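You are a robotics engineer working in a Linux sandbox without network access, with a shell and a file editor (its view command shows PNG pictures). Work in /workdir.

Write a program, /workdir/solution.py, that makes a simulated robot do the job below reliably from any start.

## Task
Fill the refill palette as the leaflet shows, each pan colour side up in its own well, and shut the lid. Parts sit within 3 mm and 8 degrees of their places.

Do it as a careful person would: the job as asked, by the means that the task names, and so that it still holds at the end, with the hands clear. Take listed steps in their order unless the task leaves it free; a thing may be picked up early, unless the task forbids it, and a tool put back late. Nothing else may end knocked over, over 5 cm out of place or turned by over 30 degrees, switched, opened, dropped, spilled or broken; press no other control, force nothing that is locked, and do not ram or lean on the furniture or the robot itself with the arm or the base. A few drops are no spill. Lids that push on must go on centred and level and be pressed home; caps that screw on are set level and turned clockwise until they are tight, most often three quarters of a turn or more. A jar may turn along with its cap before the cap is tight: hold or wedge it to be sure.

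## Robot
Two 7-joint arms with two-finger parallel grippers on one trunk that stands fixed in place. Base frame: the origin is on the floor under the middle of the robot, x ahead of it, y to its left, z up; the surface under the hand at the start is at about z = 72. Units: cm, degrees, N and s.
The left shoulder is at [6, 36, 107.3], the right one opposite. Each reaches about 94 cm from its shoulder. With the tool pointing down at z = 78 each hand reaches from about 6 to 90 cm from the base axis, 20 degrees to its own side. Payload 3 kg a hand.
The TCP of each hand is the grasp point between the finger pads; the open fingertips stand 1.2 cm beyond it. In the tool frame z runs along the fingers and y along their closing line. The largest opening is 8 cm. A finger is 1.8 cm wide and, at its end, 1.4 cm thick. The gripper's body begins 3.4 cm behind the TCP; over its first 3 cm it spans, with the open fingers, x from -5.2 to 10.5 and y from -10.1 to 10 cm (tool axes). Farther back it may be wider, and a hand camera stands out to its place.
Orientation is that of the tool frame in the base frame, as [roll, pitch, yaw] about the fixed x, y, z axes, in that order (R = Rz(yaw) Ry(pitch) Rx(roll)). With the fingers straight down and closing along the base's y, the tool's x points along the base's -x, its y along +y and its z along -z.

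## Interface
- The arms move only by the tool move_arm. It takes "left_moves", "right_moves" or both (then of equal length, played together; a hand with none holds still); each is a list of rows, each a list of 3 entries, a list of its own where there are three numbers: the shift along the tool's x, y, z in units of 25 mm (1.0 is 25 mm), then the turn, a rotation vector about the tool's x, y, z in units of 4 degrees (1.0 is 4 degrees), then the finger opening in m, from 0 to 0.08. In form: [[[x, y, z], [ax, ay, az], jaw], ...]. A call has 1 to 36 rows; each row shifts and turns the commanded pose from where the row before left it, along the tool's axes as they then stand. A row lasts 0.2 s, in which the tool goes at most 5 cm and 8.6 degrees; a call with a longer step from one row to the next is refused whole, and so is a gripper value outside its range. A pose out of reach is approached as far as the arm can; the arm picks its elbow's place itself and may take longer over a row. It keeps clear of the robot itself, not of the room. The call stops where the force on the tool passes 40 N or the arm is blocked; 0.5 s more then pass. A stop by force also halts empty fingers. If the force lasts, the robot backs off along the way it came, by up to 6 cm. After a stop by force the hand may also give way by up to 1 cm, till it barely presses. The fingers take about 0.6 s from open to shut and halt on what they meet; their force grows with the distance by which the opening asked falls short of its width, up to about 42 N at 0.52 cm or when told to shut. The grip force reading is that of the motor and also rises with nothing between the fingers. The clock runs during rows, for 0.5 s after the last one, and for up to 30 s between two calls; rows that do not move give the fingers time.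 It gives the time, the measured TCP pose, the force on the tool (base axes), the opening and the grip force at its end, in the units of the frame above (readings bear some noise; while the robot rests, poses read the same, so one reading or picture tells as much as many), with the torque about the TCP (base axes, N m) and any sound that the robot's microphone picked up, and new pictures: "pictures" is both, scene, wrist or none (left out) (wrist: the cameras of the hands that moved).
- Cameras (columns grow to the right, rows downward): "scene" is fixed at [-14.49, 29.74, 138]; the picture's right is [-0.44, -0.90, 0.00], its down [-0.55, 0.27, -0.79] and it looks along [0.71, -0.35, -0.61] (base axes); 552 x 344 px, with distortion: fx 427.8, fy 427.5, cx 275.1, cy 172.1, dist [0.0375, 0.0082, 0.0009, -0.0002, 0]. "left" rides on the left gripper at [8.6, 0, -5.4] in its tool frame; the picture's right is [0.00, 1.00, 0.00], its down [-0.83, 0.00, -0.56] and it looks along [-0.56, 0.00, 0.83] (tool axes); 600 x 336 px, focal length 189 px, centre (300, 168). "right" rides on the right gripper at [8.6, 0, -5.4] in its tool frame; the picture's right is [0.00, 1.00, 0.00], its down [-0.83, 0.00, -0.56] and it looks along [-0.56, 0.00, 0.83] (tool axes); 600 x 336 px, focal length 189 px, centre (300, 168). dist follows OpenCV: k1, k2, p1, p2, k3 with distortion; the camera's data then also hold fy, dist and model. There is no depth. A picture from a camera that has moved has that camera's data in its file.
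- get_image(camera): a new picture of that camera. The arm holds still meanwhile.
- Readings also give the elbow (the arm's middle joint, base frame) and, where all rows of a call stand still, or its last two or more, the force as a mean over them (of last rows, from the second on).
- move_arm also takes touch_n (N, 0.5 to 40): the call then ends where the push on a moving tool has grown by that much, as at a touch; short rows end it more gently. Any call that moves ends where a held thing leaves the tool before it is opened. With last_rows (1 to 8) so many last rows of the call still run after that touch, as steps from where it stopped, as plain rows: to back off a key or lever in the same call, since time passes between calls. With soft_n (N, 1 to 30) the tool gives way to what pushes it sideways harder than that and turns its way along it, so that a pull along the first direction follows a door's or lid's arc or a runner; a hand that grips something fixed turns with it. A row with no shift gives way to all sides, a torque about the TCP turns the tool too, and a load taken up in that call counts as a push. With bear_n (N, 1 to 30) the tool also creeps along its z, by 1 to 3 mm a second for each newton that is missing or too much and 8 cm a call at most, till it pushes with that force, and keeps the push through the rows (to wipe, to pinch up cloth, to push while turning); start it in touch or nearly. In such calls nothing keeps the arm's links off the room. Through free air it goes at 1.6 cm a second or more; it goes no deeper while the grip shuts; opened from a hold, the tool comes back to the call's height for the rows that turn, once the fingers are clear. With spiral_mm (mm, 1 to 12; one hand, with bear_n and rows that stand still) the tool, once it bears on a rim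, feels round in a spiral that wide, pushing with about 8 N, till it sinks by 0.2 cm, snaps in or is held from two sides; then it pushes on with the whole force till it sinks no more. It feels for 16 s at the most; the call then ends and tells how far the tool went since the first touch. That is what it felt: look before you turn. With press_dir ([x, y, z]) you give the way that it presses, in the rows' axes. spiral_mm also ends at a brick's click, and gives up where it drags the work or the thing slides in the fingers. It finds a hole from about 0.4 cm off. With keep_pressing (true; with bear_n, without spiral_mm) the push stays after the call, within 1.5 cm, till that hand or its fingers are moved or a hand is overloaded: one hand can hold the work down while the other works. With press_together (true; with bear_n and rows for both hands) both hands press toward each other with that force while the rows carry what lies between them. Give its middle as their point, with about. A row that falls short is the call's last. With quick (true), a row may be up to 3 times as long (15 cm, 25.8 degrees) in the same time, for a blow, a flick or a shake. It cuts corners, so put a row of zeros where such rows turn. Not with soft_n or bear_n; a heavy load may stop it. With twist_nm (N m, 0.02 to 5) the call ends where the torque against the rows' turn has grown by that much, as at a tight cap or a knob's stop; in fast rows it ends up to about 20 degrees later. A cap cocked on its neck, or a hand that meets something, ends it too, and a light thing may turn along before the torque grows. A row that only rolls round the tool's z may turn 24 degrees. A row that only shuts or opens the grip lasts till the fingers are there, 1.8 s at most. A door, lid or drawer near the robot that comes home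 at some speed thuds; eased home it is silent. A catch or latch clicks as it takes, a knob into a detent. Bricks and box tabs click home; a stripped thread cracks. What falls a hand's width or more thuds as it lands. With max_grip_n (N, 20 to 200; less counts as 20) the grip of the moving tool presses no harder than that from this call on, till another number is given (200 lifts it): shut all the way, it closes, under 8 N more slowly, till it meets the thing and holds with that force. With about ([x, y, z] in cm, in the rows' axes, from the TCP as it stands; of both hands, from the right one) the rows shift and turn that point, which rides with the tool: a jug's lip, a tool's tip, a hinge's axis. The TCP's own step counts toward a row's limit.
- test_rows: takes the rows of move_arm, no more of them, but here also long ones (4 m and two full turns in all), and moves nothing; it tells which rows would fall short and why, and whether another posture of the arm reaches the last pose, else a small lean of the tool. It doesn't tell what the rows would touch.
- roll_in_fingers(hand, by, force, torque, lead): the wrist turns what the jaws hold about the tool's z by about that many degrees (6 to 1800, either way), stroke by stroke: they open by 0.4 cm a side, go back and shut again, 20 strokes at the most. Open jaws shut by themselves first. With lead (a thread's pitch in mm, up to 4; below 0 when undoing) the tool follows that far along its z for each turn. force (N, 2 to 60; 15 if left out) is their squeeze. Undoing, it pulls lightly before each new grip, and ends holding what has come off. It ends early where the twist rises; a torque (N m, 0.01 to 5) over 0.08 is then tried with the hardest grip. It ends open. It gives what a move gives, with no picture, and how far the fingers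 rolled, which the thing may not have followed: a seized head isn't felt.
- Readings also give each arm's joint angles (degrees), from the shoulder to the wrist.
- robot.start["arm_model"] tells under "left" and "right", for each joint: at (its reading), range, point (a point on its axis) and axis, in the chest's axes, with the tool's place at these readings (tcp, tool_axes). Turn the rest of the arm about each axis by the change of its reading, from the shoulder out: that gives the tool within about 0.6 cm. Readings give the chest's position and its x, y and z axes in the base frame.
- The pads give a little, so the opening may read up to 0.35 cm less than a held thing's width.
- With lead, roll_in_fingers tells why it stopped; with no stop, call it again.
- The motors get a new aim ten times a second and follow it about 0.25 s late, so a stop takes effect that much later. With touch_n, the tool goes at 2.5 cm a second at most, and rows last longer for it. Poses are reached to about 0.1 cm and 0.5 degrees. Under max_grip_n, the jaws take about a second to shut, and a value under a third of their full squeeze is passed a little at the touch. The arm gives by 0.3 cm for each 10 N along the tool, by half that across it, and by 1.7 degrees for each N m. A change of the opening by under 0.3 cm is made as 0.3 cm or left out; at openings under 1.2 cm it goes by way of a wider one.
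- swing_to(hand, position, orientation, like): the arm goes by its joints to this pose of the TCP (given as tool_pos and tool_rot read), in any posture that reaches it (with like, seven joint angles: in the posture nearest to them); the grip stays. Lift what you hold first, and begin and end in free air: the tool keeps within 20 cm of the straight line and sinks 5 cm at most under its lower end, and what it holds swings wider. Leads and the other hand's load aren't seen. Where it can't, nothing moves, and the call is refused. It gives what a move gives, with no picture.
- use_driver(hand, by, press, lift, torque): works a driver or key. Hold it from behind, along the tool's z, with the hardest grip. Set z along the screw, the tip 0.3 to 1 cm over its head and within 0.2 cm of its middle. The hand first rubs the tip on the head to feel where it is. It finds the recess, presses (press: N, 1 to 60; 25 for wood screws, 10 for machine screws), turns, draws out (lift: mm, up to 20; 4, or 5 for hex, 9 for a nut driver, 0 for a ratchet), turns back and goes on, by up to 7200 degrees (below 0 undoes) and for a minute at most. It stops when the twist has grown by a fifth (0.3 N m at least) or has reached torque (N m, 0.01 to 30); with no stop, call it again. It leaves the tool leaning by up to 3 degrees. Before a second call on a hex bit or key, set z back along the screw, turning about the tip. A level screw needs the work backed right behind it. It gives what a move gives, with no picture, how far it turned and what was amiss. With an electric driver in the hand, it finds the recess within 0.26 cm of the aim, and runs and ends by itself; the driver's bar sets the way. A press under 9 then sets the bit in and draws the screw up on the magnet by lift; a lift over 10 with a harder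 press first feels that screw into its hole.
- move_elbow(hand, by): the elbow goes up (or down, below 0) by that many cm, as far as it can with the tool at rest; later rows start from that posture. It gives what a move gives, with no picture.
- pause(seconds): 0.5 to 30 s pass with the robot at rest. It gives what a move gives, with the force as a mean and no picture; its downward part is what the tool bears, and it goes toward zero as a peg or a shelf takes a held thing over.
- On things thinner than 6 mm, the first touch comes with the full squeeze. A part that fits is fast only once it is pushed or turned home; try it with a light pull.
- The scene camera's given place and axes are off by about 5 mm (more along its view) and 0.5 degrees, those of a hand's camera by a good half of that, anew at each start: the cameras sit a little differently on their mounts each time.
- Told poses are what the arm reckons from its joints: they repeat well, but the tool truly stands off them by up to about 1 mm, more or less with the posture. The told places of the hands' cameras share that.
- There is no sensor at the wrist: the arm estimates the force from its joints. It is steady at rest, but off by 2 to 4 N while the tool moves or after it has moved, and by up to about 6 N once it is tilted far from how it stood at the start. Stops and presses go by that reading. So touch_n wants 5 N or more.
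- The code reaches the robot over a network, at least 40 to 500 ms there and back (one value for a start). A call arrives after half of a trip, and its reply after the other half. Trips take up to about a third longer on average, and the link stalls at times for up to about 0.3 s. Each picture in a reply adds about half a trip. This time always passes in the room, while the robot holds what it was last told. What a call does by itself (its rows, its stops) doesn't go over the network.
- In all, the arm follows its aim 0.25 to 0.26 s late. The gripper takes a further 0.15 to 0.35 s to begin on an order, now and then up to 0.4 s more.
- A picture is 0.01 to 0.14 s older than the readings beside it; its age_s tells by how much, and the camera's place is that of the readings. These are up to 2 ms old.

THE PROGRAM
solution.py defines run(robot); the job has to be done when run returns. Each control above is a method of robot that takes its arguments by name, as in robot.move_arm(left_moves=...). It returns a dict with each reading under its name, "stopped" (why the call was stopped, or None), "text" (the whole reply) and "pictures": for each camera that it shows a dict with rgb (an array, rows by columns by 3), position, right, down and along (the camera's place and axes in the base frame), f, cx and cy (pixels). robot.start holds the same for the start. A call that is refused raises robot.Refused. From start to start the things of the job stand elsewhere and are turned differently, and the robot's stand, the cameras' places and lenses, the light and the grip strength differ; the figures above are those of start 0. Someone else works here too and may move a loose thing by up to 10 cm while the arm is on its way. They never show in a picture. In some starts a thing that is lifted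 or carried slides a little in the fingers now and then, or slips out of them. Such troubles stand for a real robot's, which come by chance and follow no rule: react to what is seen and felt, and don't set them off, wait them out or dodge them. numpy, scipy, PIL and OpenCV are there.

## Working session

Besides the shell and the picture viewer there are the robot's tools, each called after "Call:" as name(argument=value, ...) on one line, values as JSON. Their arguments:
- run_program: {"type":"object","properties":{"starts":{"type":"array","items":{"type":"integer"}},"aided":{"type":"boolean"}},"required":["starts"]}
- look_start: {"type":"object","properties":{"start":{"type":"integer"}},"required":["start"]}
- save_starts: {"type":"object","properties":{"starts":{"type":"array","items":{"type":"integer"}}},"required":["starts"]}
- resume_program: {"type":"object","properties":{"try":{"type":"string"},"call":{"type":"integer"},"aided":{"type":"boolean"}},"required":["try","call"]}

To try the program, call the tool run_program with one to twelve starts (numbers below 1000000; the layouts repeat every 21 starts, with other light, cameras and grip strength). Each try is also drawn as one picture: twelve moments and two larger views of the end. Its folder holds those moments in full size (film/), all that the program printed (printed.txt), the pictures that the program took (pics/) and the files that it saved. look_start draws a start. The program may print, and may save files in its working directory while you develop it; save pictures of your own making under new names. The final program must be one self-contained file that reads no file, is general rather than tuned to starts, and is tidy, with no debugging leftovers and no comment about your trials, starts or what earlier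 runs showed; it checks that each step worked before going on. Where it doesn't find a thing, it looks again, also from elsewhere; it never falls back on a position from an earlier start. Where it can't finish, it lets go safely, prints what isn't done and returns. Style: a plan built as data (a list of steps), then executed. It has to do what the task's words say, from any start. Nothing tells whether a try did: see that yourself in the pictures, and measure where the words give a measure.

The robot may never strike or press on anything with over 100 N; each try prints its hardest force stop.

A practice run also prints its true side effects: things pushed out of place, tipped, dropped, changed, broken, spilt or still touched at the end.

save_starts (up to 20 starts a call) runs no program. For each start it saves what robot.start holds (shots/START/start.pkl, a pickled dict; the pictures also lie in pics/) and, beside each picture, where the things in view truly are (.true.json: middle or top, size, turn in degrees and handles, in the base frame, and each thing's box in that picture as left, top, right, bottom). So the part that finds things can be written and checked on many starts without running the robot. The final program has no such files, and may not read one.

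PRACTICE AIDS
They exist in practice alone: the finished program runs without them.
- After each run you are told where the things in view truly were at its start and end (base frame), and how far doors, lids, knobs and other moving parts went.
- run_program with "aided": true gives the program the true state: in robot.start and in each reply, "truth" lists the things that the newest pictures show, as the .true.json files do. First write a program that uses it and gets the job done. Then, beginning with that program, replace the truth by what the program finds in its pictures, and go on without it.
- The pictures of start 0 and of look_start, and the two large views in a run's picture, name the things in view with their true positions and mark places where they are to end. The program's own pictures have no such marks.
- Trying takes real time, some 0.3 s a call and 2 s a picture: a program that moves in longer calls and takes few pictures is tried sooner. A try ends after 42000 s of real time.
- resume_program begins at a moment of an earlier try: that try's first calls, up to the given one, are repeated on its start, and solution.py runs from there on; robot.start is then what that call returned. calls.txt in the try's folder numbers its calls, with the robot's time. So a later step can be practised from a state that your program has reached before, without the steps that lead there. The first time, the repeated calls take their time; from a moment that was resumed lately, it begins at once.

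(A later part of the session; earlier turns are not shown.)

```bash
cd /workdir && cat src/p2.py
```

```text
# ---------------------------------------------------------------------- vision


class View:
    """A picture of a hand camera; `mount` is that camera's error on its bracket."""

    def __init__(self, picture, opening, mount):
        self.rgb = np.asarray(picture["rgb"], np.float32)
        self.focal = picture["f"]
        self.centre = np.array([picture["cx"], picture["cy"]]) - 0.5
        left, _, right = np.linalg.svd(np.array([picture[k] for k in ("right", "down", "along")]).T)
        self.told = np.array(picture["position"], float), left @ right
        self.remount(mount)
        self.shown = self.beside_fingers(opening)

    def remount(self, mount):
        position, axes = self.told
        self.position = position + axes @ mount[:3]
        self.axes = axes @ Rotation.from_rotvec(mount[3:], degrees=True).as_matrix()

    def beside_fingers(self, opening):
        """The pixels that the gripper does not cover."""
        shown = np.ones(self.rgb.shape[:2], np.uint8)
        for side in (-1, 1):
            for block in FINGER_BLOCKS:
                corners = np.array([[x, side * (opening / 2 + y), z] for x, y, z in block])
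                local = (corners - CAMERA) @ CAMERA_AXES
                pixels = local[:, :2] / local[:, 2:] * self.focal + self.centre
                cv2.fillConvexPoly(shown, cv2.convexHull(pixels.round().astype(np.int32)), 0)
        shown[int(0.92 * len(shown)):] = 0
        return shown

    def project(self, points):
        local = (points - self.position) @ self.axes
        return local[..., :2] / np.maximum(local[..., 2:], 1e-3) * self.focal + self.centre

    def ray(self, pixels):
        local = np.concatenate([(pixels - self.centre) / self.focal, np.ones_like(pixels[..., :1])], -1)
        return unit(local @ self.axes.T)

    def colours(self, points):
        """The colours at a grid of points; NaN where the picture does not show them."""
        pixels = np.clip(self.project(points), -9, 9999).astype(np.float32)
        found = cv2.remap(self.rgb, pixels, None, cv2.INTER_CUBIC, borderMode=cv2.BORDER_REPLICATE)
        found[cv2.remap(self.shown, pixels, None, cv2.INTER_NEAREST) == 0] = np.nan
        return found

    def shows(self, point):
        return bool(np.isfinite(self.colours(np.reshape(point[:3], (1, 1, 3)))).all())

    def without(self, boxes):
        """The same view, less all that lies on or behind these boxes."""
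        view = copy.copy(self)
        rays = self.ray(np.dstack(np.indices(self.shown.shape, float)[::-1]))
        for box in boxes:
            start, along = (self.position - box.middle) @ box.axes, rays @ box.axes + 1e-9
            first, second = ((side * (box.half + 0.25) - start) / along for side in (-1, 1))
            enter, leave = np.minimum(first, second).max(-1), np.maximum(first, second).min(-1)
            view.shown = view.shown & (leave < np.maximum(enter, 0))
        return view


def grid(half, step):
    """A grid of (x, y) about the origin; x runs along the columns and y along the rows."""
    xs, ys = (np.arange(-round(h / step), round(h / step) + 1) * step for h in half)
    return np.stack(np.meshgrid(xs, ys), -1)


def median(values, axis=0):
    """The median of what is not NaN."""
    ordered = np.sort(values, axis)
    count = np.isfinite(values).sum(axis, keepdims=True)
    low, high = (np.take_along_axis(ordered, k // 2, axis) for k in (np.maximum(count - 1, 0), count))
    return ((low + high) / 2).squeeze(axis)


def mosaic(views, points):
    return median(np.array([view.colours(points) for view in views]))


def logs(colours):
    return np.log(np.maximum(colours, 0) + 15.0)


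def chroma(colours):
    red, green, blue = np.moveaxis(logs(colours), -1, 0)
    return np.stack([red - green, (red + green) / 2 - blue], -1)


def peaks(score, spacing, least):
    """Rows and columns of the local maxima, the best first."""
    rows, columns = np.nonzero((score >= ndimage.maximum_filter(score, spacing)) & (score > least))
    order = np.argsort(-score[rows, columns])
    return list(zip(rows[order], columns[order]))


def step_edge(strips):
    """How much the colour changes along each strip."""
    return np.linalg.norm(ndimage.gaussian_filter1d(logs(strips), 2.0, axis=1, order=1), axis=-1) * 10


def bright_edge(strips):
    """How much each strip brightens outward."""
    return ndimage.gaussian_filter1d(np.sqrt(np.abs(strips.mean(-1))), 2.0, axis=1, order=1) * 2


def face_edge(strips, face):
    """How fast each strip departs from the colour `face`, where it first does so."""
    unlike = np.linalg.norm(strips - face, axis=-1) / (face.mean() + 60)
    reached = ndimage.maximum_filter1d(np.nan_to_num(unlike), 15, axis=1, origin=7) + 0 * unlike
    inside = 1 / (1 + (np.roll(unlike, 12, axis=1) / 0.4) ** 4)
    return ndimage.gaussian_filter1d(reached, 2.0, axis=1, order=1) * 10 * inside


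def face_colour(view, shape, spot):
    return median(view.colours(to_world(spot, [0.4 * outline(shape.face)[0]]))[0])


def fit_outline(view, spot, half, circular, response, reach=0.5, swing=6.0):
    """Move an outline from `spot` onto the picture's edges, in the spot's plane.

    Returns the new spot, the share of each side that lies on an edge, and by
    how much the outline had to grow.
    """
    points, normals = outline(half, circular)
    lever = np.radians(points[:, 0] * normals[:, 1] - points[:, 1] * normals[:, 0])
    effect = np.c_[normals, lever, np.ones(len(points))]
    index = np.arange(len(points))
    spot, step = np.array(spot, float), 0.02
    for span, turn in ((reach, swing), (0.1, 0.0)):
        offsets = np.arange(-span - 0.5, span + 0.5, step)
        strips = points[:, None] + normals[:, None] * offsets[:, None]
        strength = np.maximum(np.nan_to_num(response(view.colours(to_world(spot, strips)))), 0)
        shifts = np.linspace(-span, span, 2 * int(span / 0.08) + 1)
        turns = np.linspace(-turn, turn, 2 * int(turn * half[0] / 5) + 1)
        trials = np.stack(np.meshgrid(shifts, shifts, turns, [0.0]), -1).reshape(-1, 4)
        where = np.clip(np.round((trials @ effect.T - offsets[0]) / step), 8, len(offsets) - 9).astype(int)
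        support = ndimage.uniform_filter1d(strength / (strength + 0.4), 3, axis=1)[index, where]
        window = where[support.sum(1).argmax()][:, None] + np.arange(-6, 7)
        top = window[index, strength[index[:, None], window].argmax(1)]
        before, peak, after = (strength[index, top + k] for k in (-1, 0, 1))
        edge = (peak > 0.08) & (peak >= before) & (peak >= after)
        found = offsets[top] + step * (after - before) / (2 * np.maximum(2 * peak - before - after, 1e-6))
        trust = edge * peak / (peak + 0.2)
        weight = trust
        for _ in range(5):
            change = np.linalg.solve((effect.T * weight) @ effect + np.diag([0.01, 0.01, 1e-5, 0.05]),
                                     effect.T @ (weight * found))
            miss = found - effect @ change
            weight = trust / (1 + (miss / 0.03) ** 2)
        spot = np.array([*to_world(spot, change[:2]), spot[3] + change[2]])
    return spot, (edge & (np.abs(miss) < 0.07)).reshape(4, -1).mean(1), change[3]


def spot_palette(views, middle, half, yaws, filled):
    """The palette's rough spot within `half` of `middle`, and how well its pattern of colours fits there."""
    step, border = 0.25, 52
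    field = grid(np.add(half, border * step), step) + middle[:2]
    picture = chroma(mosaic(views, np.dstack([field, np.full(field.shape[:2], FLOOR + len(filled) / len(WELLS))])))
    picture = np.where(np.isnan(picture), chroma(TRAY_COLOUR), picture).astype(np.float32)
    picture = cv2.GaussianBlur(picture, (0, 0), 1.5)
    local = grid((border * step,) * 2, step)
    pattern = np.zeros(local.shape, np.float32)
    for well in CHIPPED:
        size = well.shape.half[0] if well in filled else well.shape.chip
        pattern[np.abs(local - well.place).max(-1) < size] = chroma(np.array(well.colour)) - chroma(TRAY_COLOUR)
    pattern = cv2.GaussianBlur(pattern, (0, 0), 1.5)
    tray = (np.abs(local) < TRAY - 0.7).all(-1).astype(np.float32)
    inner = np.s_[border:-border, border:-border]
    best = None, -np.inf
    for yaw in yaws:
        turn = cv2.getRotationMatrix2D((border, border), -float(yaw), 1)
        mask, wanted = (cv2.warpAffine(image, turn, tray.shape) for image in (tray / tray.sum(), pattern))
        wanted -= (wanted * mask[..., None]).sum((0, 1))
        match = sum(cv2.filter2D(picture[..., k], -1, wanted[..., k] * mask) for k in (0, 1))
        spread = cv2.filter2D((picture ** 2).sum(-1), -1, mask) - (cv2.filter2D(picture, -1, mask) ** 2).sum(-1)
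        score = (match / np.sqrt((np.abs(spread) + 1e-3) * ((wanted ** 2).sum(-1) * mask).sum()))[inner]
        at = np.unravel_index(score.argmax(), score.shape)
        if score[at] > best[1]:
            best = np.array([*field[inner][at], FLOOR, yaw]), float(score[at])
    return best


def sight_chips(view, palette, wells, reach):
    """(well, pixel) for the middle of each of these wells' chips that shows clearly."""
    sightings = []
    for well in wells:
        guess = spot_in(palette, well.place, FLOOR)
        if not well.shape.chip or not view.shows(guess):
            continue
        spot, shares, growth = fit_outline(view, guess, (well.shape.chip,) * 2, False, step_edge, reach, 0.0)
        if shares.min() > 0.6 and abs(growth) < 0.08:
            sightings.append((well, view.project(spot[:3])))
    return sightings


def calibrate(views, palette, mount, filled):
    """The palette's spot and the camera's mount that best explain the chips in these views."""
    empty = [well for well in CHIPPED if well not in filled]
    guesses = [spot_palette([view], palette, (1.5, 1.5), palette[3] + np.arange(-3, 4), filled)[0] for view in views]
    for reach in (0.4, 0.2):
        seen = [(view, sight_chips(view, guess, empty, reach)) for view, guess in zip(views, guesses)]
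        seen = [(view, np.array([w.place for w, _ in chips]), np.array([p for _, p in chips]))
                for view, chips in seen if len(chips) >= 4]
        if len(seen) < 2:
            return None

        def misses(guess):
            spot, sags = np.array([guess[0], guess[1], FLOOR, guess[2]]), guess[9:].reshape(-1, 3)
            for view in views:
                view.remount(guess[3:9])
            return np.concatenate([(view.project(to_world(spot, places) + sag) - pixels).ravel() / 0.15
                                   for (view, places, pixels), sag in zip(seen, sags)]
                                  + [guess[3:9] / 0.3, guess[9:] / 0.03])

        fit = least_squares(misses, np.r_[palette[[0, 1, 3]], mount, np.zeros(3 * len(seen))], loss="soft_l1")
        error = np.median(np.abs(misses(fit.x)))
        palette, mount = np.array([fit.x[0], fit.x[1], FLOOR, fit.x[2]]), fit.x[3:9]
        guesses = [palette] * len(views)
        log('cal', [len(s[1]) for s in seen], error, palette, mount, np.abs(fit.x[9:]).max())  #DBG
    return (palette, mount) if error < 2 else None


def tray_light(views, palette):
    """The light's colour, as the camera renders it on the tray."""
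    places = [[(x, y) for x in (-8.2, -4.1, 0, 4.1, 8.2) for y in (3.2, -0.7)]]
    light = median(mosaic(views, to_world(at_height(palette, DECK), places))[0]) / TRAY_COLOUR
    return light / light.mean()


@dataclass(eq=False)
class Find:
    """Something that looks like a part."""
    shape: Shape
    spot: np.ndarray
    score: float
    colour: np.ndarray    # as it would look in the tray's light
    shine: float          # how much that differs from view to view

    def mismatch(self, colour):
        colour = np.asarray(colour, float)
        hue = np.linalg.norm(chroma(self.colour) - chroma(colour))
        return float(np.hypot(hue, 0.7 * (logs(self.colour) - logs(colour)).mean()))

    def is_tin(self):
        """Whether it is a pan's underside, which has no colour and shines differently from each side."""
        return self.shine > 0.28 and self.mismatch(TIN_COLOUR * np.clip(self.colour.mean() / 150, 0.7, 2.0)) < 0.2

    def passes_for(self, well):
        """Whether it shows a colour, and no other well's colour suits it clearly better."""
        least = min(self.mismatch(other.colour) for other in WELLS if other.shape is self.shape)
        return self.mismatch(well.colour) < min(least + 0.1, 0.6) and (self.shape is STICK or not self.is_tin())


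def shine(views, shape, spot):
    faces = np.array([face_colour(view, shape, spot) for view in views if view.shows(spot)]).reshape(-1, 3)
    hues = chroma(faces[faces.max(1) < 240])
    return float(np.hypot(np.ptp(logs(faces).mean(1)), 4 * np.linalg.norm(np.ptp(hues, 0)))) if len(hues) else 0.0


def search_parts(views, middle, half, light, base=TABLE, shapes=(SQUARE, ROUND, STICK)):
    """Everything with a part's outline and a plain face that lies on the height `base`."""
    step, border = 0.15, 24
    field = grid(np.add(half, border * step), step) + middle[:2]
    picture = mosaic(views, np.dstack([field, np.full(field.shape[:2], base + 0.95)])) / light
    tones = logs(picture).astype(np.float32)
    dx, dy = (np.nan_to_num(ndimage.gaussian_filter(tones, (0.7, 0.7, 0), order=order))
              for order in ((0, 1, 0), (1, 0, 0)))
    slopes = [np.linalg.norm(dx * np.cos(a) + dy * np.sin(a), axis=-1) for a in np.arange(12) * np.pi / 12]
    slopes = [(slope / (slope + 0.08)).astype(np.float32) for slope in slopes]
    edges = [cv2.dilate(slopes[k] - 0.6 * slopes[k - 6], np.ones((2, 2))) for k in range(12)]
    busy = np.where(np.isnan(tones[..., 0]), 1, np.maximum(slopes[0], slopes[6]))
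    rows, columns = np.array(busy.shape) - 2 * border

    def shifted(image, point):
        column, row = np.round(point / step).astype(int) + border
        return image[row:row + rows, column:column + columns]

    finds = []
    for shape in shapes:
        rim = np.add(shape.face, 0.07 * (shape is not STICK))
        points, normals = (part[1::3] for part in outline(rim, shape is ROUND))
        inside = np.unique(points * [0.5, 0.0 if shape is STICK else 0.5], axis=0)
        yaws = np.arange(0, shape.period or 1, 5 if shape is STICK else 10)
        scores = []
        for yaw in yaws:
            turn = turned("z", yaw)[:2, :2].T
            bins = np.round((np.degrees(np.arctan2(normals[:, 1], normals[:, 0])) + yaw) / 15).astype(int) % 12
            sides = np.array([shifted(edges[k], point) for k, point in zip(bins, points @ turn)])
            sides = sides.reshape(4, -1, rows, columns).mean(1)
            plain = np.mean([shifted(busy, point) for point in inside @ turn], 0)
            scores.append(0.5 * sides.mean(0) + 0.5 * sides.min(0) - (0.2 if shape is STICK else 0.5) * plain)
        best = np.max(scores, 0)
        for row, column in peaks(best, 15, 0.1)[:60]:
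            yaw = yaws[np.argmax([score[row, column] for score in scores])]
            spot = np.array([*field[row + border, column + border], base + shape.height, yaw])
            around = outline(np.add(shape.half, 1.1), shape is not STICK)[0]
            face, table = (median(mosaic(views, to_world(spot, part[None]))[0]) / light for part in (inside, around))
            if base == TABLE and not chroma(table)[0] > 0.08:
                continue
            shade = table.mean() / TRAY_COLOUR.mean() / (TABLE_SHADE if base == TABLE else 1.0)
            if shape is STICK:
                tips = mosaic(views, to_world(spot, [[(x, 0, -0.2) for x in (-3.6, 3.6)]]))[0] / light
                if not (tips.mean(1) > max(0.9 * table.mean(), 1.5 * face.mean())).all():
                    continue
                face = face * shade * np.mean(STICK_COLOUR) / face.mean()
            if np.isfinite(shade * face.sum()):
                finds.append(Find(shape, spot, float(best[row, column]), face / shade, shine(views, shape, spot)))
    return finds


def search_standing(views, shape, middle, half, light, base):
    """The clearest strip of bare tin that could be the top of a pan on its edge: its spot, and its score."""
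    step = 0.15
    field = grid((half, half), step) + middle[:2]
    colours = np.array([view.colours(np.dstack([field, np.full(field.shape[:2], base + 2 * shape.half[0] - 0.1)]))
                        for view in views]) / light
    red, yellow = np.moveaxis(np.abs(chroma(colours)), -1, 0)
    tin = np.clip((0.085 - red) / 0.05, 0, 1) * (yellow < 0.2) * (colours.mean(-1) > 60)
    hidden = ndimage.maximum_filter(np.isnan(tin), (1, 15, 15))
    best = None, 0.0
    for yaw in range(0, 180, 10):
        across, along = np.moveaxis(np.abs(grid((1.65, 1.65), step) @ turned("z", yaw)[:2, :2]), -1, 0)
        strip, flanks = (along < 1.0) & (across < 0.35), (along < 1.0) & (np.abs(across - 0.95) < 0.25)
        scores = [cv2.filter2D(image, -1, strip / strip.sum() - flanks / flanks.sum()) for image in np.nan_to_num(tin)]
        score = np.where(hidden, 1, scores).min(0) * ((~hidden).sum(0) > 2)
        at = np.unravel_index(score.argmax(), score.shape)
        if score[at] > best[1]:
            best = np.array([*field[at], base + 2 * shape.half[0], yaw]), float(score[at])
    return best


def find_lid(views, palette, light):
    """The lid's angle, from the green of its frame; None where the frame does not show."""
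    along = np.linspace(0, 1, 24)[:, None]
    x, y = TRAY[0] - 0.2, 0.2 - LID_LENGTH
    bars = np.vstack([np.add(a, along * np.subtract(b, a)) for a, b in (
        ((-x, y), (x, y)), ((-x, y / 3), (-x, y)), ((x, y / 3), (x, y)))])
    frame = np.vstack([np.c_[bars, np.full(len(bars), depth)] for depth in (0.15, 0.45, 0.75)])
    angles = np.arange(-4, 135, 0.5)
    hinge, axes = lid_frame(palette, angles)
    colours = np.concatenate([view.colours(hinge + frame @ axes.transpose(0, 2, 1)) for view in views], 1)
    green = np.clip(0.2 - chroma(colours / light)[..., 0] / 0.2, 0, 1)
    score = np.nansum(green, 1) / (np.isfinite(green).sum(1) + 20)
    log('lid', score.max(), np.median(score), angles[score.argmax()])  #DBG
    if score.max() < 0.15 + 2 * np.median(score):
        return None
    weight = np.maximum(score - 0.8 * score.max(), 0) * (np.abs(angles - angles[score.argmax()]) < 6)
    return float(angles @ weight / weight.sum())


def find_leaflet(views, light, palette):
    """The spot of the leaflet's foot, where pale paper rises from the ruddy table; None without one."""
    edge = LEAFLET_WIDTH / 2
    rim = np.array([(x, 0, 0, -1) for x in np.linspace(1 - edge, edge - 1, 16)]
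                   + [(side * edge, y, side, 0) for side in (-1, 1) for y in (2, 5, 8, 11, 14)])

    def contrast(feet, gap):
        tones = []
        for side in (-1, 1):
            local = np.c_[rim[:, :2] + side * gap * rim[:, 2:], np.zeros(len(rim))]
            points = feet[:, None, :3] + local @ leaflet_axes(feet[:, 3]).transpose(0, 2, 1)
            tones.append(np.array([np.clip(chroma(view.colours(points) / light)[..., 0], 0.09, 0.17)
                                   for view in views]))
        step = np.nan_to_num(median((tones[1] - tones[0]) / 0.08))
        return np.where(rim[:, 2] == 0, 1.0, 0.7) @ step.T / len(rim)

    def printed(foot):
        """How well the views agree on what is printed on the sheet."""
        sheet = foot[:3] + (grid((edge - 2, 8), 0.4) + (0, 10)) @ leaflet_axes(foot[3]).T[:2]
        inks = [chroma(view.colours(sheet)).reshape(-1, 2) for view in views]
        inks = np.array([np.nan_to_num(ink - median(ink)).ravel() for ink in inks])
        agreement = inks @ inks.T
        return (agreement.sum() - agreement.trace()) / (agreement.trace() + 50)

    trials = np.array([(*(palette[:2] + shift), TABLE, np.degrees(np.arctan2(shift[1], shift[0])) - 90 + turn)
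                       for shift in grid((54, 54), 3.0).reshape(-1, 2) if 12 < np.hypot(*shift) < 54
                       for turn in range(-60, 61, 10)])
    feet = []
    for foot in trials[np.argsort(-contrast(trials, 2.5))[:400]]:
        if len(feet) < 14 and all(apart(foot, other) > 8 for other in feet):
            feet.append(foot)
    feet = np.array(feet)
    nudges = np.array([(x, y, 0, 2 * t) for x in (-1, 0, 1) for y in (-1, 0, 1) for t in (-1, 0, 1)])
    for size in np.repeat([2.0, 1.0, 0.5, 0.25], 3):
        trials = feet[:, None] + nudges * size
        scores = contrast(trials.reshape(-1, 4), size).reshape(len(feet), -1)
        feet = trials[np.arange(len(feet)), scores.argmax(1)]
    scores = contrast(feet, 0.8) * np.clip([printed(foot) for foot in feet], 0, 1)
    return feet[scores.argmax()] if scores.max() > 0.15 else None


def find_clutter(views, light, known):
    """Boxes around strongly coloured things that stand on the table, other than the `known` boxes."""
    step = 0.5
    field = grid((45, 55), step) + (65, 5)
    table = median(chroma(mosaic(views, np.dstack([field, np.full(field.shape[:2], TABLE)])) / light).reshape(-1, 2))
    boxes, solid = [], np.ones(field.shape[:2], bool)
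    for z in TABLE + np.arange(1.2, 17, 1.5):
        points = np.dstack([field, np.full(field.shape[:2], z)])
        hues = np.array([chroma(view.colours(points) / light) - table for view in views])
        shown = np.isfinite(hues[..., 0])
        odd = shown & ndimage.maximum_filter((hues > 0.2).any(-1), (1, 3, 3))
        borne = ndimage.binary_dilation(solid, iterations=3)
        solid = borne & (odd.sum(0) >= np.maximum(3, 0.85 * shown.sum(0)))
        for box in known:
            solid &= box.distance(points * [1, 1, 0] + [0, 0, TABLE]) > 1.0
        labels, count = ndimage.label(solid)
        for label in range(1, count + 1):
            cells = field[labels == label].astype(np.float32)
            if len(cells) >= 3:
                (x, y), size, yaw = cv2.minAreaRect(cells)
                boxes.append(Box(np.array([x, y, z]), turned("z", yaw), np.r_[np.array(size) / 2 + 0.2, 1.3]))
    return boxes


def assign_parts(finds, wells, known):
    """For each well the find that is its part, where there is a likely one; `known` spots decide close calls."""
    kept = []
    for find in sorted(finds, key=lambda find: -find.score):
        plausible = min(find.mismatch(well.colour) for well in WELLS if well.shape is find.shape) < 0.6
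        if plausible and all(apart(find.spot, other.spot) > 1.9 for other in kept):
            kept.append(find)
    cost = np.full((len(wells), len(kept) + len(wells)), 0.18)
    for i, well in enumerate(wells):
        for j, find in enumerate(kept):
            familiar = well in known and apart(known[well], find.spot) < 1.5
            cost[i, j] = find.mismatch(well.colour) - find.score - 0.15 * familiar if find.shape is well.shape else 9
    return {wells[i]: kept[j] for i, j in zip(*linear_sum_assignment(cost)) if j < len(kept)}


def fit_part(view, shape, spot, reach=0.4, swing=8.0, inverted=False):
    """A level part's exact spot, starting from a rough one; None if its outline is not there."""
    response = bright_edge if shape is STICK else partial(face_edge, face=face_colour(view, shape, spot))
    found, shares, growth = fit_outline(view, spot, shape.half if inverted else shape.face, shape is ROUND,
                                        response, reach, swing if shape.period else 0.0)
    if shape is STICK:   # the dark end that faces the camera makes the handle seem longer that way
        along, _, above = to_local(found, view.position)
        found[:3] = to_world(found, (-0.12 * np.clip(along / above, -1, 1), 0))
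    log('fit', shape.name, found, to_local(spot, found)[:2], found[3] - spot[3], shares, growth)  #DBG
    return found if shares.mean() > 0.6 and (shares[:2] + shares[2:]).min() > 0.9 and abs(growth) < 0.12 else None


def fit_askew(views, shape, spot, inverted=False):
    """The spot of a part that may lie at any height and aslant, the height of its highest edge, and the fit."""
    dice = np.random.default_rng(0)
    points, normals = (part[1::2] for part in outline(shape.half if inverted else shape.face, shape is ROUND))
    gaps = np.repeat([-0.25, -0.06, 0.06, 0.25], len(points))[:, None]
    points, normals = np.tile(points, (4, 1)), np.tile(normals, (4, 1))
    weights = np.tile(-np.sign(gaps[:, 0]), (len(views), 1))
    if shape is STICK:   # a flank that faces the camera is as dark as the top
        weights *= [((to_local(spot, view.position)[:2] - points) * normals).sum(1) < 0.5 for view in views]
    faces = [face_colour(view, shape, spot) for view in views]
    slant = 4.0 if shape is STICK else 10.0
    pose, spread = np.r_[spot, 0, 0, 0], np.array([0.3, 0.3, 0.4, 6.0, slant, 10.0 * (shape is not STICK), 0.04])
    for _ in range(18):
        trials = pose + spread * dice.normal(size=(400, 7))
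        axes = turned("z", trials[:, 3]) @ turned("y", trials[:, 4]) @ turned("x", trials[:, 5])
        rings = points + (gaps + np.clip(trials[:, 6, None, None], -0.15, 0.1)) * normals
        places = trials[:, None, :3] + rings @ axes.transpose(0, 2, 1)[:, :2]
        unlike = np.array([np.linalg.norm(view.colours(places) - face, axis=-1) / (0.15 * face.mean() + 10)
                           for view, face in zip(views, faces)])
        shown = np.einsum("vtp,vp->t", np.isfinite(unlike), np.abs(weights)).max() + 10
        scores = np.einsum("vtp,vp->t", np.nan_to_num(2 / (1 + unlike ** 2) - 1), weights) / shown
        best = np.argsort(-scores)[:40]
        pose, spread = trials[best].mean(0), 1.15 * trials[best].std(0)
    log('askew', inverted, pose, scores[best].mean())  #DBG
    return pose[:4], pose[2] + shape.half[0] * np.sin(np.radians(np.hypot(*pose[4:6]))), scores[best].mean()


def fit_palette(view, palette, filled, focus):
    """The palette's spot as this view shows it, truest near the well `focus`; None if it is not there."""
    marks = {well: np.r_[well.place, well.shape.height * (well in filled)] for well in CHIPPED}
    expected = [well for well in CHIPPED if view.shows(to_world(palette, marks[well]))]
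    seen = sight_chips(view, palette, [well for well in expected if well not in filled], 0.5)
    pans = [(well, fit_part(view, well.shape, np.r_[to_world(palette, marks[well]), palette[3]], 0.5, 0.0))
            for well in expected if well in filled]
    seen += [(well, view.project(spot[:3])) for well, spot in pans if spot is not None]
    if len(seen) < max(0.4 * len(expected), 2):
        return None
    places, pixels = np.array([marks[well] for well, _ in seen]), np.array([pixel for _, pixel in seen])
    doubts = 0.1 + 0.02 * np.linalg.norm(places[:, :2] - focus.place, axis=1) + 0.6 * places[:, 2]

    def misses(spot):
        return np.r_[((view.project(to_world(spot, places)) - pixels) / doubts[:, None]).ravel(),
                     (spot - at_height(palette, FLOOR)) / (1.0, 1.0, 0.04, 1.0)]

    fit = least_squares(misses, palette, loss="soft_l1")
    log('palette', fit.x, fit.x - palette, len(seen), len(expected), focus in [w for w, _ in seen], np.abs(fit.fun[:-4]).mean())  #DBG
    return fit.x if np.median(np.abs(fit.fun[:-4])) < 3 else None
```

```bash
cd /workdir && cat t34.py; python t34.py 025 026; ls runs | tail -30
```

```text
import glob,re,sys,numpy as np,collections
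H=collections.defaultdict(list); seqs=[]
for f in sorted(sum([glob.glob(f'runs/{p}*/log.txt') for p in sys.argv[1:]],[])):
    cur=None
    for l in open(f):
        m=re.match(r'\[(\d+)\] SEAT (.*?) (left|right) Grip\(tilt=(-?\d+), shift=([\d.]+)',l)
        if m: cur=dict(run=f.split('/')[1],call=int(m[1]),name=m[2],hand=m[3],tilt=int(m[4]),shift=float(m[5]),z=[],held=None); seqs.append(cur)
        m=re.match(r'\[\d+\] down \[(.*?)\]',l)
        if m: cur['z'].append(float(m[1].split()[2]))
def kind(n): return 'stick' if 'applic' in n else 'square' if 'pan' in n else 'round'
for k in ('square','round','stick'):
    z=np.array([s['z'][0] for s in seqs if s['z'] and kind(s['name'])==k])
    print(k,len(z),' '.join('%.2f:%d'%(a,c) for a,c in zip(np.arange(-.2,.7,.05),np.histogram(z,np.arange(-.2,.75,.05)-.001)[0]) if c))
for s in seqs:
    if len(s['z'])>1: print(s['run'],s['call'],s['name'][:6],s['hand'][0],s['tilt'],s['shift'],' '.join('%d'%round(z*100) for z in s['z']))
square 146 -0.10:5 -0.05:55 -0.00:52 0.05:5 0.10:3 0.20:2 0.25:4 0.30:9 0.35:6 0.40:4 0.45:1
round 48 -0.05:16 -0.00:21 0.05:3 0.10:1 0.15:4 0.20:1 0.25:2
stick 29 -0.15:1 -0.05:2 -0.00:8 0.05:4 0.10:10 0.15:2 0.40:2
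025_start14 201 white  l -8 0.4 11 16 15 -7
025_start14 306 pink p l -8 0.4 36 1
025_start14 385 blue p r 12 0.0 47 46 43 8
025_start14 427 purple r 0 0.0 44 45 36 3
025_start14 539 highli l 0 0.0 24 1
025_start15 497 rose b l 0 0.0 16 13 32 20 41 12 27 18 62 -2
025_start16 63 yellow l -8 0.4 38 1
025_start16 89 orange l -8 0.4 38 4
025_start16 163 brown  l -8 0.4 34 1
025_start16 268 purple l -8 0.4 40 36 46 1
025_start16 309 grey p l -8 0.4 34 5
025_start16 455 highli r 0 0.0 28 24 0
025_start16 485 rose b r 0 0.0 13 19 -3
025_start19 47 white  r -8 0.4 28 39 -4
025_start19 92 yellow r -8 0.4 41 53 19 65 37 58 54 58 63 48
025_start19 173 orange r -8 0.4 24 38 -6
025_start19 217 red pa r -8 0.4 14 31 -12
025_start19 296 green  r -8 0.4 27 37 -10
025_start19 352 blue p l 0 0.0 29 42 28 33 30 47 40 47 47 34
025_start19 420 blue p l 0 0.0 30 45 -2
025_start19 614 second l 0 0.0 44 8
025_start19 685 peach  l 0 0.0 16 13 2
025_start8 99 yellow l -8 0.4 44 -2
026_start20 438 grey p l -4 0.4 34 -3
026_start20 469 black  r 12 0.0 35 1
026_start20 517 second l 0 0.0 17 16 30 53 52 29 45 32 34 17
026_start20 590 second l 0 0.0 14 14 17 56 14 49 43 48 48 14
026_start20 665 second l 0 0.0 15 14 39 46 57 34 59 24 52 14
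026_start20 776 peach  r 0 0.0 27 3
026_start21 60 yellow l -8 0.4 13 62 12
026_start21 361 grey p r 0 0.0 34 45 35 30 40 48 44 48 44 -3
026_start21 453 first  r 0 0.0 13 15 14 62 14
026_start21 624 bronze l -8 0.4 18 1
026_start22 45 white  l -8 0.4 31 1
026_start22 76 yellow l -8 0.4 33 -6
026_start22 231 brown  l -8 0.4 32 -1
026_start22 439 first  l -8 0.4 13 12 17 60 13
026_start22 503 second l 0 0.0 12 13 12 13 48 27 26 29 25 14
026_start24 269 red pa r -8 0.4 31 34 -2
026_start28 370 purple l -4 0.4 39 3
026_start28 439 black  l -8 0.4 24 21 26 33 41 36 36 37 35 18
026_start30 64 white  l -8 0.4 35 -1
026_start30 282 teal p l 0 0.0 27 -4
026_start30 407 second r 0 0.0 13 29 45 12 52 47 45 47 18 53
026_start30 472 second r 0 0.0 13 11
026_start39 373 second r 0 0.0 42 8
026_start39 432 peach  r 0 0.0 19 2
018_start2
018_start8
019_start10
019_start14
019_start17
019_start8
020_start8
021_start12
021_start13
021_start14
021_start8
022_start14
023_start14
024_start8
025_start14
025_start15
025_start16
025_start19
025_start8
026_start20
026_start21
026_start22
026_start24
026_start28
026_start30
026_start39
027_start24
028_start24
029_start24
030_start24
```

```bash
cd /workdir && ./ev 026
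```

```text
== 026_start20 feel:50 real 1288.66 cpu 196.60
[172] TROUBLE white pan it was not where it had been
[201] jaws 2.82 2.81 0.30 stopped in row 4 (left hand): LIMIT at 40 N  [60.74 -3.57 74.57 89.8 -7.9 ]
[202] play left 4 [60.73 -3.56 74.53 89.8 -7.9 ] err [-0.01 0.01 -3.74 0. 0. ] 2.81 [2.6, 0.2, 0.2] stopped in row 2 (left hand): LIMIT at 40 N  t 519
[350] TROUBLE green pan it lay otherwise than it had seemed
[584] TROUBLE second applicator it does not go into its well
[659] TROUBLE second applicator it does not go into its well
== 026_start21 feel:35 real 970.94 cpu 107.35
[291] SLIP teal pan [ 53.79 -10.89 76.42 16.3 0.2 ] stopped in row 10 (left hand): the held thing left the tool 553.40
[616] SLIP bronzer [28.65 9.76 76.64 -0.17 -7.7 ] stopped in row 7 (left hand): the held thing left the tool 1128.90
== 026_start22 feel:35 real 1076.15 cpu 132.56
[63] play left 8 [63.88 -4.66 74.79 86.33 -8. ] err [ 0.05 -0.03 0.46 -0.3 0. ] 2.50 [-2.1, 1.4, 5.4] stopped in row 8 (left hand): LIMIT at 40 N  t 1
[564] TROUBLE second applicator it does not go into its well
== 026_start24 feel:20 real 944.32 cpu 172.44
[129] TROUBLE red pan it was not where it had been
[233] TROUBLE red pan the lid did not follow
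== 026_start28 feel:29 real 1044.61 cpu 174.84
[296] SLIP green pan [ 50.88 22.21 75.4 230.6 0.1 ] stopped in row 2 (left hand): the held thing left the tool 628.60
[314] SLIP teal pan [ 65.05 7.39 76.43 124. 0.2 ] stopped in row 4 (left hand): the held thing left the tool 672.90
[430] SLIP black pan [ 84.91 26.5 76.56 224.1 -3.7 ] stopped in row 25 (left hand): the held thing left the tool 880.30
[491] TROUBLE black pan it does not go into its well
== 026_start30 feel:31 real 887.71 cpu 123.59
[154] TROUBLE pink pan it was not where it had been
[466] TROUBLE second applicator it does not go into its well
== 026_start39 feel:20 real 764.33 cpu 68.13
[46] TROUBLE white pan it was not where it had been
[90] SLIP yellow pan [ 61.83 -10.37 76.56 92.71 -8.1 ] stopped in row 16 (left hand): the held thing left the tool 207.30
```

```bash
cd /workdir && cat src/p3.py
```

```text
# -------------------------------------------------------------- the arm's room
#
# A pose of a hand is (x, y, z, heading, tilt): the TCP, the heading of the side
# that bears the camera, and how far that side is raised.


def tool_axes(poses):
    poses = np.asarray(poses, float)
    return turned("z", poses[..., 3]) @ np.diag([1.0, -1, -1]) @ turned("y", poses[..., 4])


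def rods(*parts):
    """Balls (x, y, z, radius) along rods that are given as (end, end, radius)."""
    balls = []
    for a, b, radius in parts:
        count = int(np.ceil(np.linalg.norm(np.subtract(b, a)) / max(radius, 0.9))) + 1
        balls += [(*point, radius) for point in np.linspace(a, b, count)]
    return np.array(balls)


HAND_BALLS = rods(
    ((0, -8.2, -5.5), (0, 8.2, -5.5), 2.1), ((0, -8.2, -8.2), (0, 8.2, -8.2), 2.1),
    *[((x, y, -4.3), (x, y, -9.4), 1.0) for x in (-1.2, 1.2) for y in (-9.3, 9.3)],
    *[((-4.6, -1.2, z), (-4.6, 1.2, z), 0.65) for z in (-4.8, -6.0, -7.2)],
    ((2, 0, -7), (8, 0, -6.6), 1.3), ((9.4, -0.4, -6.3), (9.4, 0.4, -6.3), 1.9),
    ((0, 0, -13), (0, 0, -23), 4.7), ((-3, 3, -13.2), (-4.4, 4.4, -13.2), 2.9))
FINGER_BALLS = rods(*[((x, y, 0.85), (x, y, -0.8), 0.35) for x in (-0.55, 0.55) for y in (0.35, 1.1)],
                    ((0, 1.0, -1.4), (0, 1.7, -3.0), 1.0))


SWIVEL = 13.0         # how far the elbow may swing out of the arm's upright plane
ELBOW_LIMIT = -36.5   # a wall runs close along the robot's right side
WALL = Box.spanning(ORIGIN, LEVEL, (-60, -90, 0), (140, -48, 200))


class Arm:
    """What an arm reaches and where its links are, with the elbow up."""

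    def __init__(self, name, start):
        model = start["arm_model"][name]
        joints = np.array(model["point"], float)
        self.name = name
        self.side = 1 if name == "left" else -1
        self.shoulder = joints[0] + start["chest position"]
        self.model = (np.array(model["at"], float), np.vstack([joints, model["tcp"]]) + start["chest position"],
                      unit(np.array(model["axis"], float)))
        self.upper, self.lower, _ = np.linalg.norm(joints[[3, 4, 6]] - joints[[0, 3, 4]], axis=1)
        across = np.cross(model["axis"][5], model["axis"][6])
        self.offset = abs((joints[6] - joints[4]) @ across)
        self.stem = abs((model["tcp"] - joints[4]) @ model["axis"][6])
        self.crook = np.arccos(abs(unit(joints[4] - joints[3]) @ model["axis"][4]))
        self.roll_range = model["range"][6]
        self.rest = np.array([34.0, self.side * 35.0, 114.0, 180.0, 0.0])
        self.mishaps = []   # poses that did not work out
        self.bumps = []     # poses at which the arm ran into something

    def misgivings(self, poses):
        """An extra cost for poses like those that did not work out."""
        return sum(8.0 * (effort(poses, mishap) < HOVER + 1.5) for mishap in self.mishaps)

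    def chain(self, postures):
        """For rows of joint angles: the elbow, its swivel out of the arm's upright plane, and the Jacobian."""
        angles, points, axes = self.model
        points, axes = np.tile(points, (len(postures), 1, 1)), np.tile(axes, (len(postures), 1, 1))
        for k, angle in enumerate((postures - angles).T):
            turn = Rotation.from_rotvec(-axes[:, k] * angle[:, None], degrees=True).as_matrix()
            points[:, k + 1:] = (points[:, k + 1:] - points[:, k, None]) @ turn + points[:, k, None]
            axes[:, k + 1:] = axes[:, k + 1:] @ turn
        line, elbow = unit(points[:, 4] - self.shoulder), points[:, 3] - self.shoulder
        up = unit([0, 0, 1] - line * line[:, 2:])
        swivel = np.degrees(np.arctan2(self.side * (np.cross(up, line) * elbow).sum(1), (up * elbow).sum(1)))
        jacobian = np.concatenate([np.cross(axes, points[:, 7:] - points[:, :7]) / 100, axes], 2).transpose(0, 2, 1)
        return points[:, 3], swivel, jacobian

    def swivelled(self, posture, swivels):
        """The postures that leave the tool where it is, with the elbow at these swivels."""
        postures = np.tile(posture, (len(swivels), 1))
        for _ in range(25):
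            _, swivel, jacobian = self.chain(postures)
            idle = np.linalg.svd(jacobian)[2][:, -1]
            rate = self.chain(postures + idle)[1] - swivel
            postures += idle * np.clip((swivels - swivel) / rate, -4, 4)[:, None]
        return postures

    def elbow_strain(self, postures, poses):
        """For each posture and each row, how far the elbow will be from where it belongs; over 1 is too far."""
        axes = tool_axes(poses)
        turns = Rotation.from_matrix(axes[1:] @ axes[:-1].transpose(0, 2, 1)).as_rotvec()
        strains = []
        for twist in np.c_[np.diff(poses[:, :3], axis=0) / 100, turns]:
            for _ in range(2):
                elbow, swivel, jacobian = self.chain(postures)
                postures = postures + np.degrees(np.linalg.pinv(jacobian) @ twist) / 2
            strains.append(np.maximum(np.abs(swivel) / SWIVEL, 1 - (elbow[:, 1] - ELBOW_LIMIT) / 4))
        return np.transpose(strains)

    def links(self, poses, axes):
        """Balls along the wrist and the forearm, and by how many degrees (or the like) each pose is within reach."""
        down = axes[..., 2]
        knuckle = poses[:, :3] - self.stem * down
        level = unit((knuckle - self.shoulder) * [1, 1, 0])
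        forearm = unit(level + [0, 0, -0.3])
        for _ in range(4):
            aim = forearm + 0.25 * level + [0, 0, 0.12]
            outward = unit(aim - (aim * down).sum(-1, keepdims=True) * down)
            wrist = knuckle - self.offset * outward
            span = np.linalg.norm(wrist - self.shoulder, axis=-1, keepdims=True)
            line = (wrist - self.shoulder) / span
            bend = self.crook + np.arccos(np.clip(
                (self.lower ** 2 + span ** 2 - self.upper ** 2) / (2 * self.lower * span), -1, 1))
            forearm = line * np.cos(bend) - unit([0, 0, 1] - line * line[:, 2:]) * np.sin(bend)
        expected = poses[:, 3] - 180 - np.degrees(np.arctan2(level[:, 1], level[:, 0]))
        roll = np.degrees(np.arctan2(-(outward * axes[..., 1]).sum(-1), -(outward * axes[..., 0]).sum(-1)))
        roll = self.side * (expected + wrap(roll - expected))
        pitch = np.degrees(np.arctan2((forearm * outward).sum(-1), (forearm * down).sum(-1)))
        slack = np.min([roll - self.roll_range[0] - 10, self.roll_range[1] - 10 - roll, pitch, 160 - pitch,
                        (self.upper + self.lower - 0.5 - span[:, 0]) * 8, (span[:, 0] - 27) * 4,
                        ((outward * level).sum(-1) - 0.3) * 100], 0)
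        centres = []
        for twist in np.radians([-20, 0, 20]):   # the elbow may stand a little to one side
            out = outward * np.cos(twist) + np.cross(outward, down) * np.sin(twist)
            wrist, bulge = knuckle - self.offset * out, np.cross(out, down)
            centres += [wrist + k * bulge for k in (0, 4, 8)] + [wrist + 4 * out]
            centres += [wrist - k * forearm + max(0, 7 - k / 4) * bulge for k in (6, 12, 18, 24, 30)]
        self.expected_roll = roll  #DBG
        return np.stack(centres, 1), 5.2, slack

    def check(self, poses, boxes, openings, load=(), least=0.0):
        """For each pose the clearance to the boxes and the joints' slack; with less than `least` it is out of reach."""
        poses = np.atleast_2d(poses)
        fingers = np.vstack([FINGER_BALLS + [0, opening / 2, 0, -0.35]   # the camera guides the fingers closely
                             for opening in np.atleast_1d(openings)])
        balls = np.vstack([HAND_BALLS, fingers, fingers * [1, -1, 1, 1], np.reshape(load, (-1, 4))])
        axes = tool_axes(poses)
        links, thickness, slack = self.links(poses, axes)
        centres = np.concatenate([poses[:, None, :3] + balls[:, :3] @ axes.transpose(0, 2, 1), links], 1)
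        radii = np.r_[balls[:, 3], np.full(links.shape[1], thickness)]
        low, high = (centres - radii[:, None]).min(1), (centres + radii[:, None]).max(1)
        body = np.r_[:len(HAND_BALLS), len(balls):len(radii)]
        room = np.minimum((centres[:, body, 2] - radii[body]).min(1) - TABLE, 5.0)
        for box in boxes:
            extent = np.abs(box.axes) @ box.half + 5.0
            near = (slack > least) & (low < box.middle + extent).all(1) & (high > box.middle - extent).all(1)
            if near.any():
                room[near] = np.minimum(room[near], (box.distance(centres[near]) - radii).min(1))
        return np.where(slack > least, room, -np.inf), slack


def effort(a, b):
    """How far it is from pose to pose, with turns counted as the hand's ends feel them."""
    change = np.asarray(b) - a
    return np.linalg.norm(change[..., :3], axis=-1) + 0.2 * np.linalg.norm(change[..., 3:], axis=-1)


def between(a, b, step):
    return np.linspace(a, b, int(np.ceil(effort(a, b) / step)) + 1)


def lattice(ends):
    """Poses all over the table, at the height and the lean of these ends."""
    axes = np.arange(22, 92, 1.5), np.arange(-32, 56, 1.5), ends[:, 2].max(), np.arange(-105, 420, 15), ends[0, 4]
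    return np.stack(np.meshgrid(*axes), -1).reshape(-1, 5)


def scatter(ends, count):
    """Random poses about, between and over two ends."""
    dice = np.random.default_rng(count)
    near = dice.integers(2, size=count)
    shares = dice.random((count, 2)) * (dice.random((count, 2)) < 0.5)
    poses = ends[near] + shares[:, [0, 0, 0, 1, 1]] * (ends[1 - near] - ends[near])
    poses[:, :2] += dice.normal(size=(count, 2)) * dice.choice([0, 3, 10, 18, 18], (count, 1))
    poses[:, 0] = np.maximum(poses[:, 0], 22)    # not in among the robot's own parts
    poses[:, 2] = np.minimum(poses[:, 2] + dice.choice([0, 0, 0, 2, 4, 8, 14, 20, 26], count), 116)
    poses[:, 3] += dice.normal(size=count) * dice.choice([0, 0, 30, 60], count)
    return np.unique(poses, axis=0)


# The tries at a way: the poses that it may pass, and the least room along it, widest first.
LOW_SEARCH = (lattice, (1.5, 1.0))
FREE_SEARCHES = [(partial(scatter, count=250), (1.5,)), (partial(scatter, count=2500), (1.5, 1.0, 0.7))]


def cheapest_chain(nodes, passable, cost):
    """The cheapest chain of nodes from the first to the second; links are tested only when they promise well."""
    tree = cKDTree(nodes * (1, 1, 1, 0.13, 0.13))
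    links = [(np.arange(len(near))[:, None] * len(nodes) + near).ravel() for near in (
        tree.query(tree.data[:some], min(count, len(nodes)))[1] for some, count in ((None, 21), (2, 300)))]
    a, b = np.unique(np.sort(np.divmod(np.concatenate(links), len(nodes)), 0), axis=1)
    costs, tested = cost(nodes[a], nodes[b]), a == b
    while True:
        graph = csr_matrix((costs, (a, b)), (len(nodes),) * 2)
        (out, back), (_, onward) = dijkstra(graph, directed=False, indices=(0, 1), return_predecessors=True)
        if np.isinf(out[1]):
            return None
        chain = [0]
        while chain[-1] != 1:
            chain.append(onward[chain[-1]])
        used = np.isin(a, chain) & ((onward[a] == b) | (onward[b] == a)) & np.isin(b, chain)
        if tested[used].all():
            return nodes[chain]
        promise = np.where(tested, np.inf, costs + np.minimum(out[a] + back[b], out[b] + back[a]) - used)
        batch = np.argsort(promise)[:50 + len(nodes) // 50]
        costs[batch[~passable(nodes[a[batch]], nodes[b[batch]])]] = np.inf
        tested[batch] = True


def straightened(chain, passable):
    """The poses of a chain after its first, less those that can be left out."""
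    way = []
    while len(chain) > 1:
        chain = chain[1 + np.flatnonzero(np.r_[True, passable(chain[0], chain[1:])[1:]])[-1]:]
        way.append(chain[0])
    return way


def find_way(room, start, goal, carrying):
    """Poses that lead from start to goal, with `room(poses)` left all along; None if there are none.

    A hand that carries stays low where it can, so that what slips out has no far way to fall.
    """
    ends = np.array([start, goal], float)
    end_room = np.maximum(room(ends), -3.0) - 0.25

    def passable(a, b, margin):
        """For pairs of poses, by halving; only close to an end in a tight place may the way be as tight."""
        a, b = np.broadcast_arrays(np.atleast_2d(a), np.atleast_2d(b))
        free = np.ones(len(a), bool)
        for parts in 2 ** np.arange(1, 9):
            unsure = free & (effort(a, b) > 0.6 * parts)
            if unsure.any():
                shares = np.arange(1, parts, 2)[:, None] / parts
                poses = (a[unsure, None] + shares * (b - a)[unsure, None]).reshape(-1, 5)
                gone = effort(poses[:, None], ends)
                need = np.maximum(end_room + 0.08 * gone, np.minimum(end_room + 0.4 * gone, 0.4))
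                need = np.minimum(need.min(1), margin)
                free[unsure] = (room(poses) > need).reshape(-1, len(shares)).all(1)
        return free

    def cost(a, b):
        rise = np.maximum((a[:, 2] + b[:, 2]) / 2 - ends[:, 2].min(), 0)
        return (effort(a, b) + 3) * (1 + carrying * rise)

    if passable(start, goal, 1.5):
        return [goal]
    for spread, margins in [LOW_SEARCH] * carrying + FREE_SEARCHES:
        nodes = spread(ends)
        clear = np.concatenate([room(some) for some in np.array_split(nodes, len(nodes) // 5000 + 1)])
        for margin in margins:
            usable = nodes[(clear > margin + 0.1) & (effort(nodes[:, None], ends).min(1) > 0)]
            chain = cheapest_chain(np.vstack([ends, usable]), partial(passable, margin=margin), cost)
            if chain is not None:
                return straightened(chain, partial(passable, margin=margin))
    return None
```

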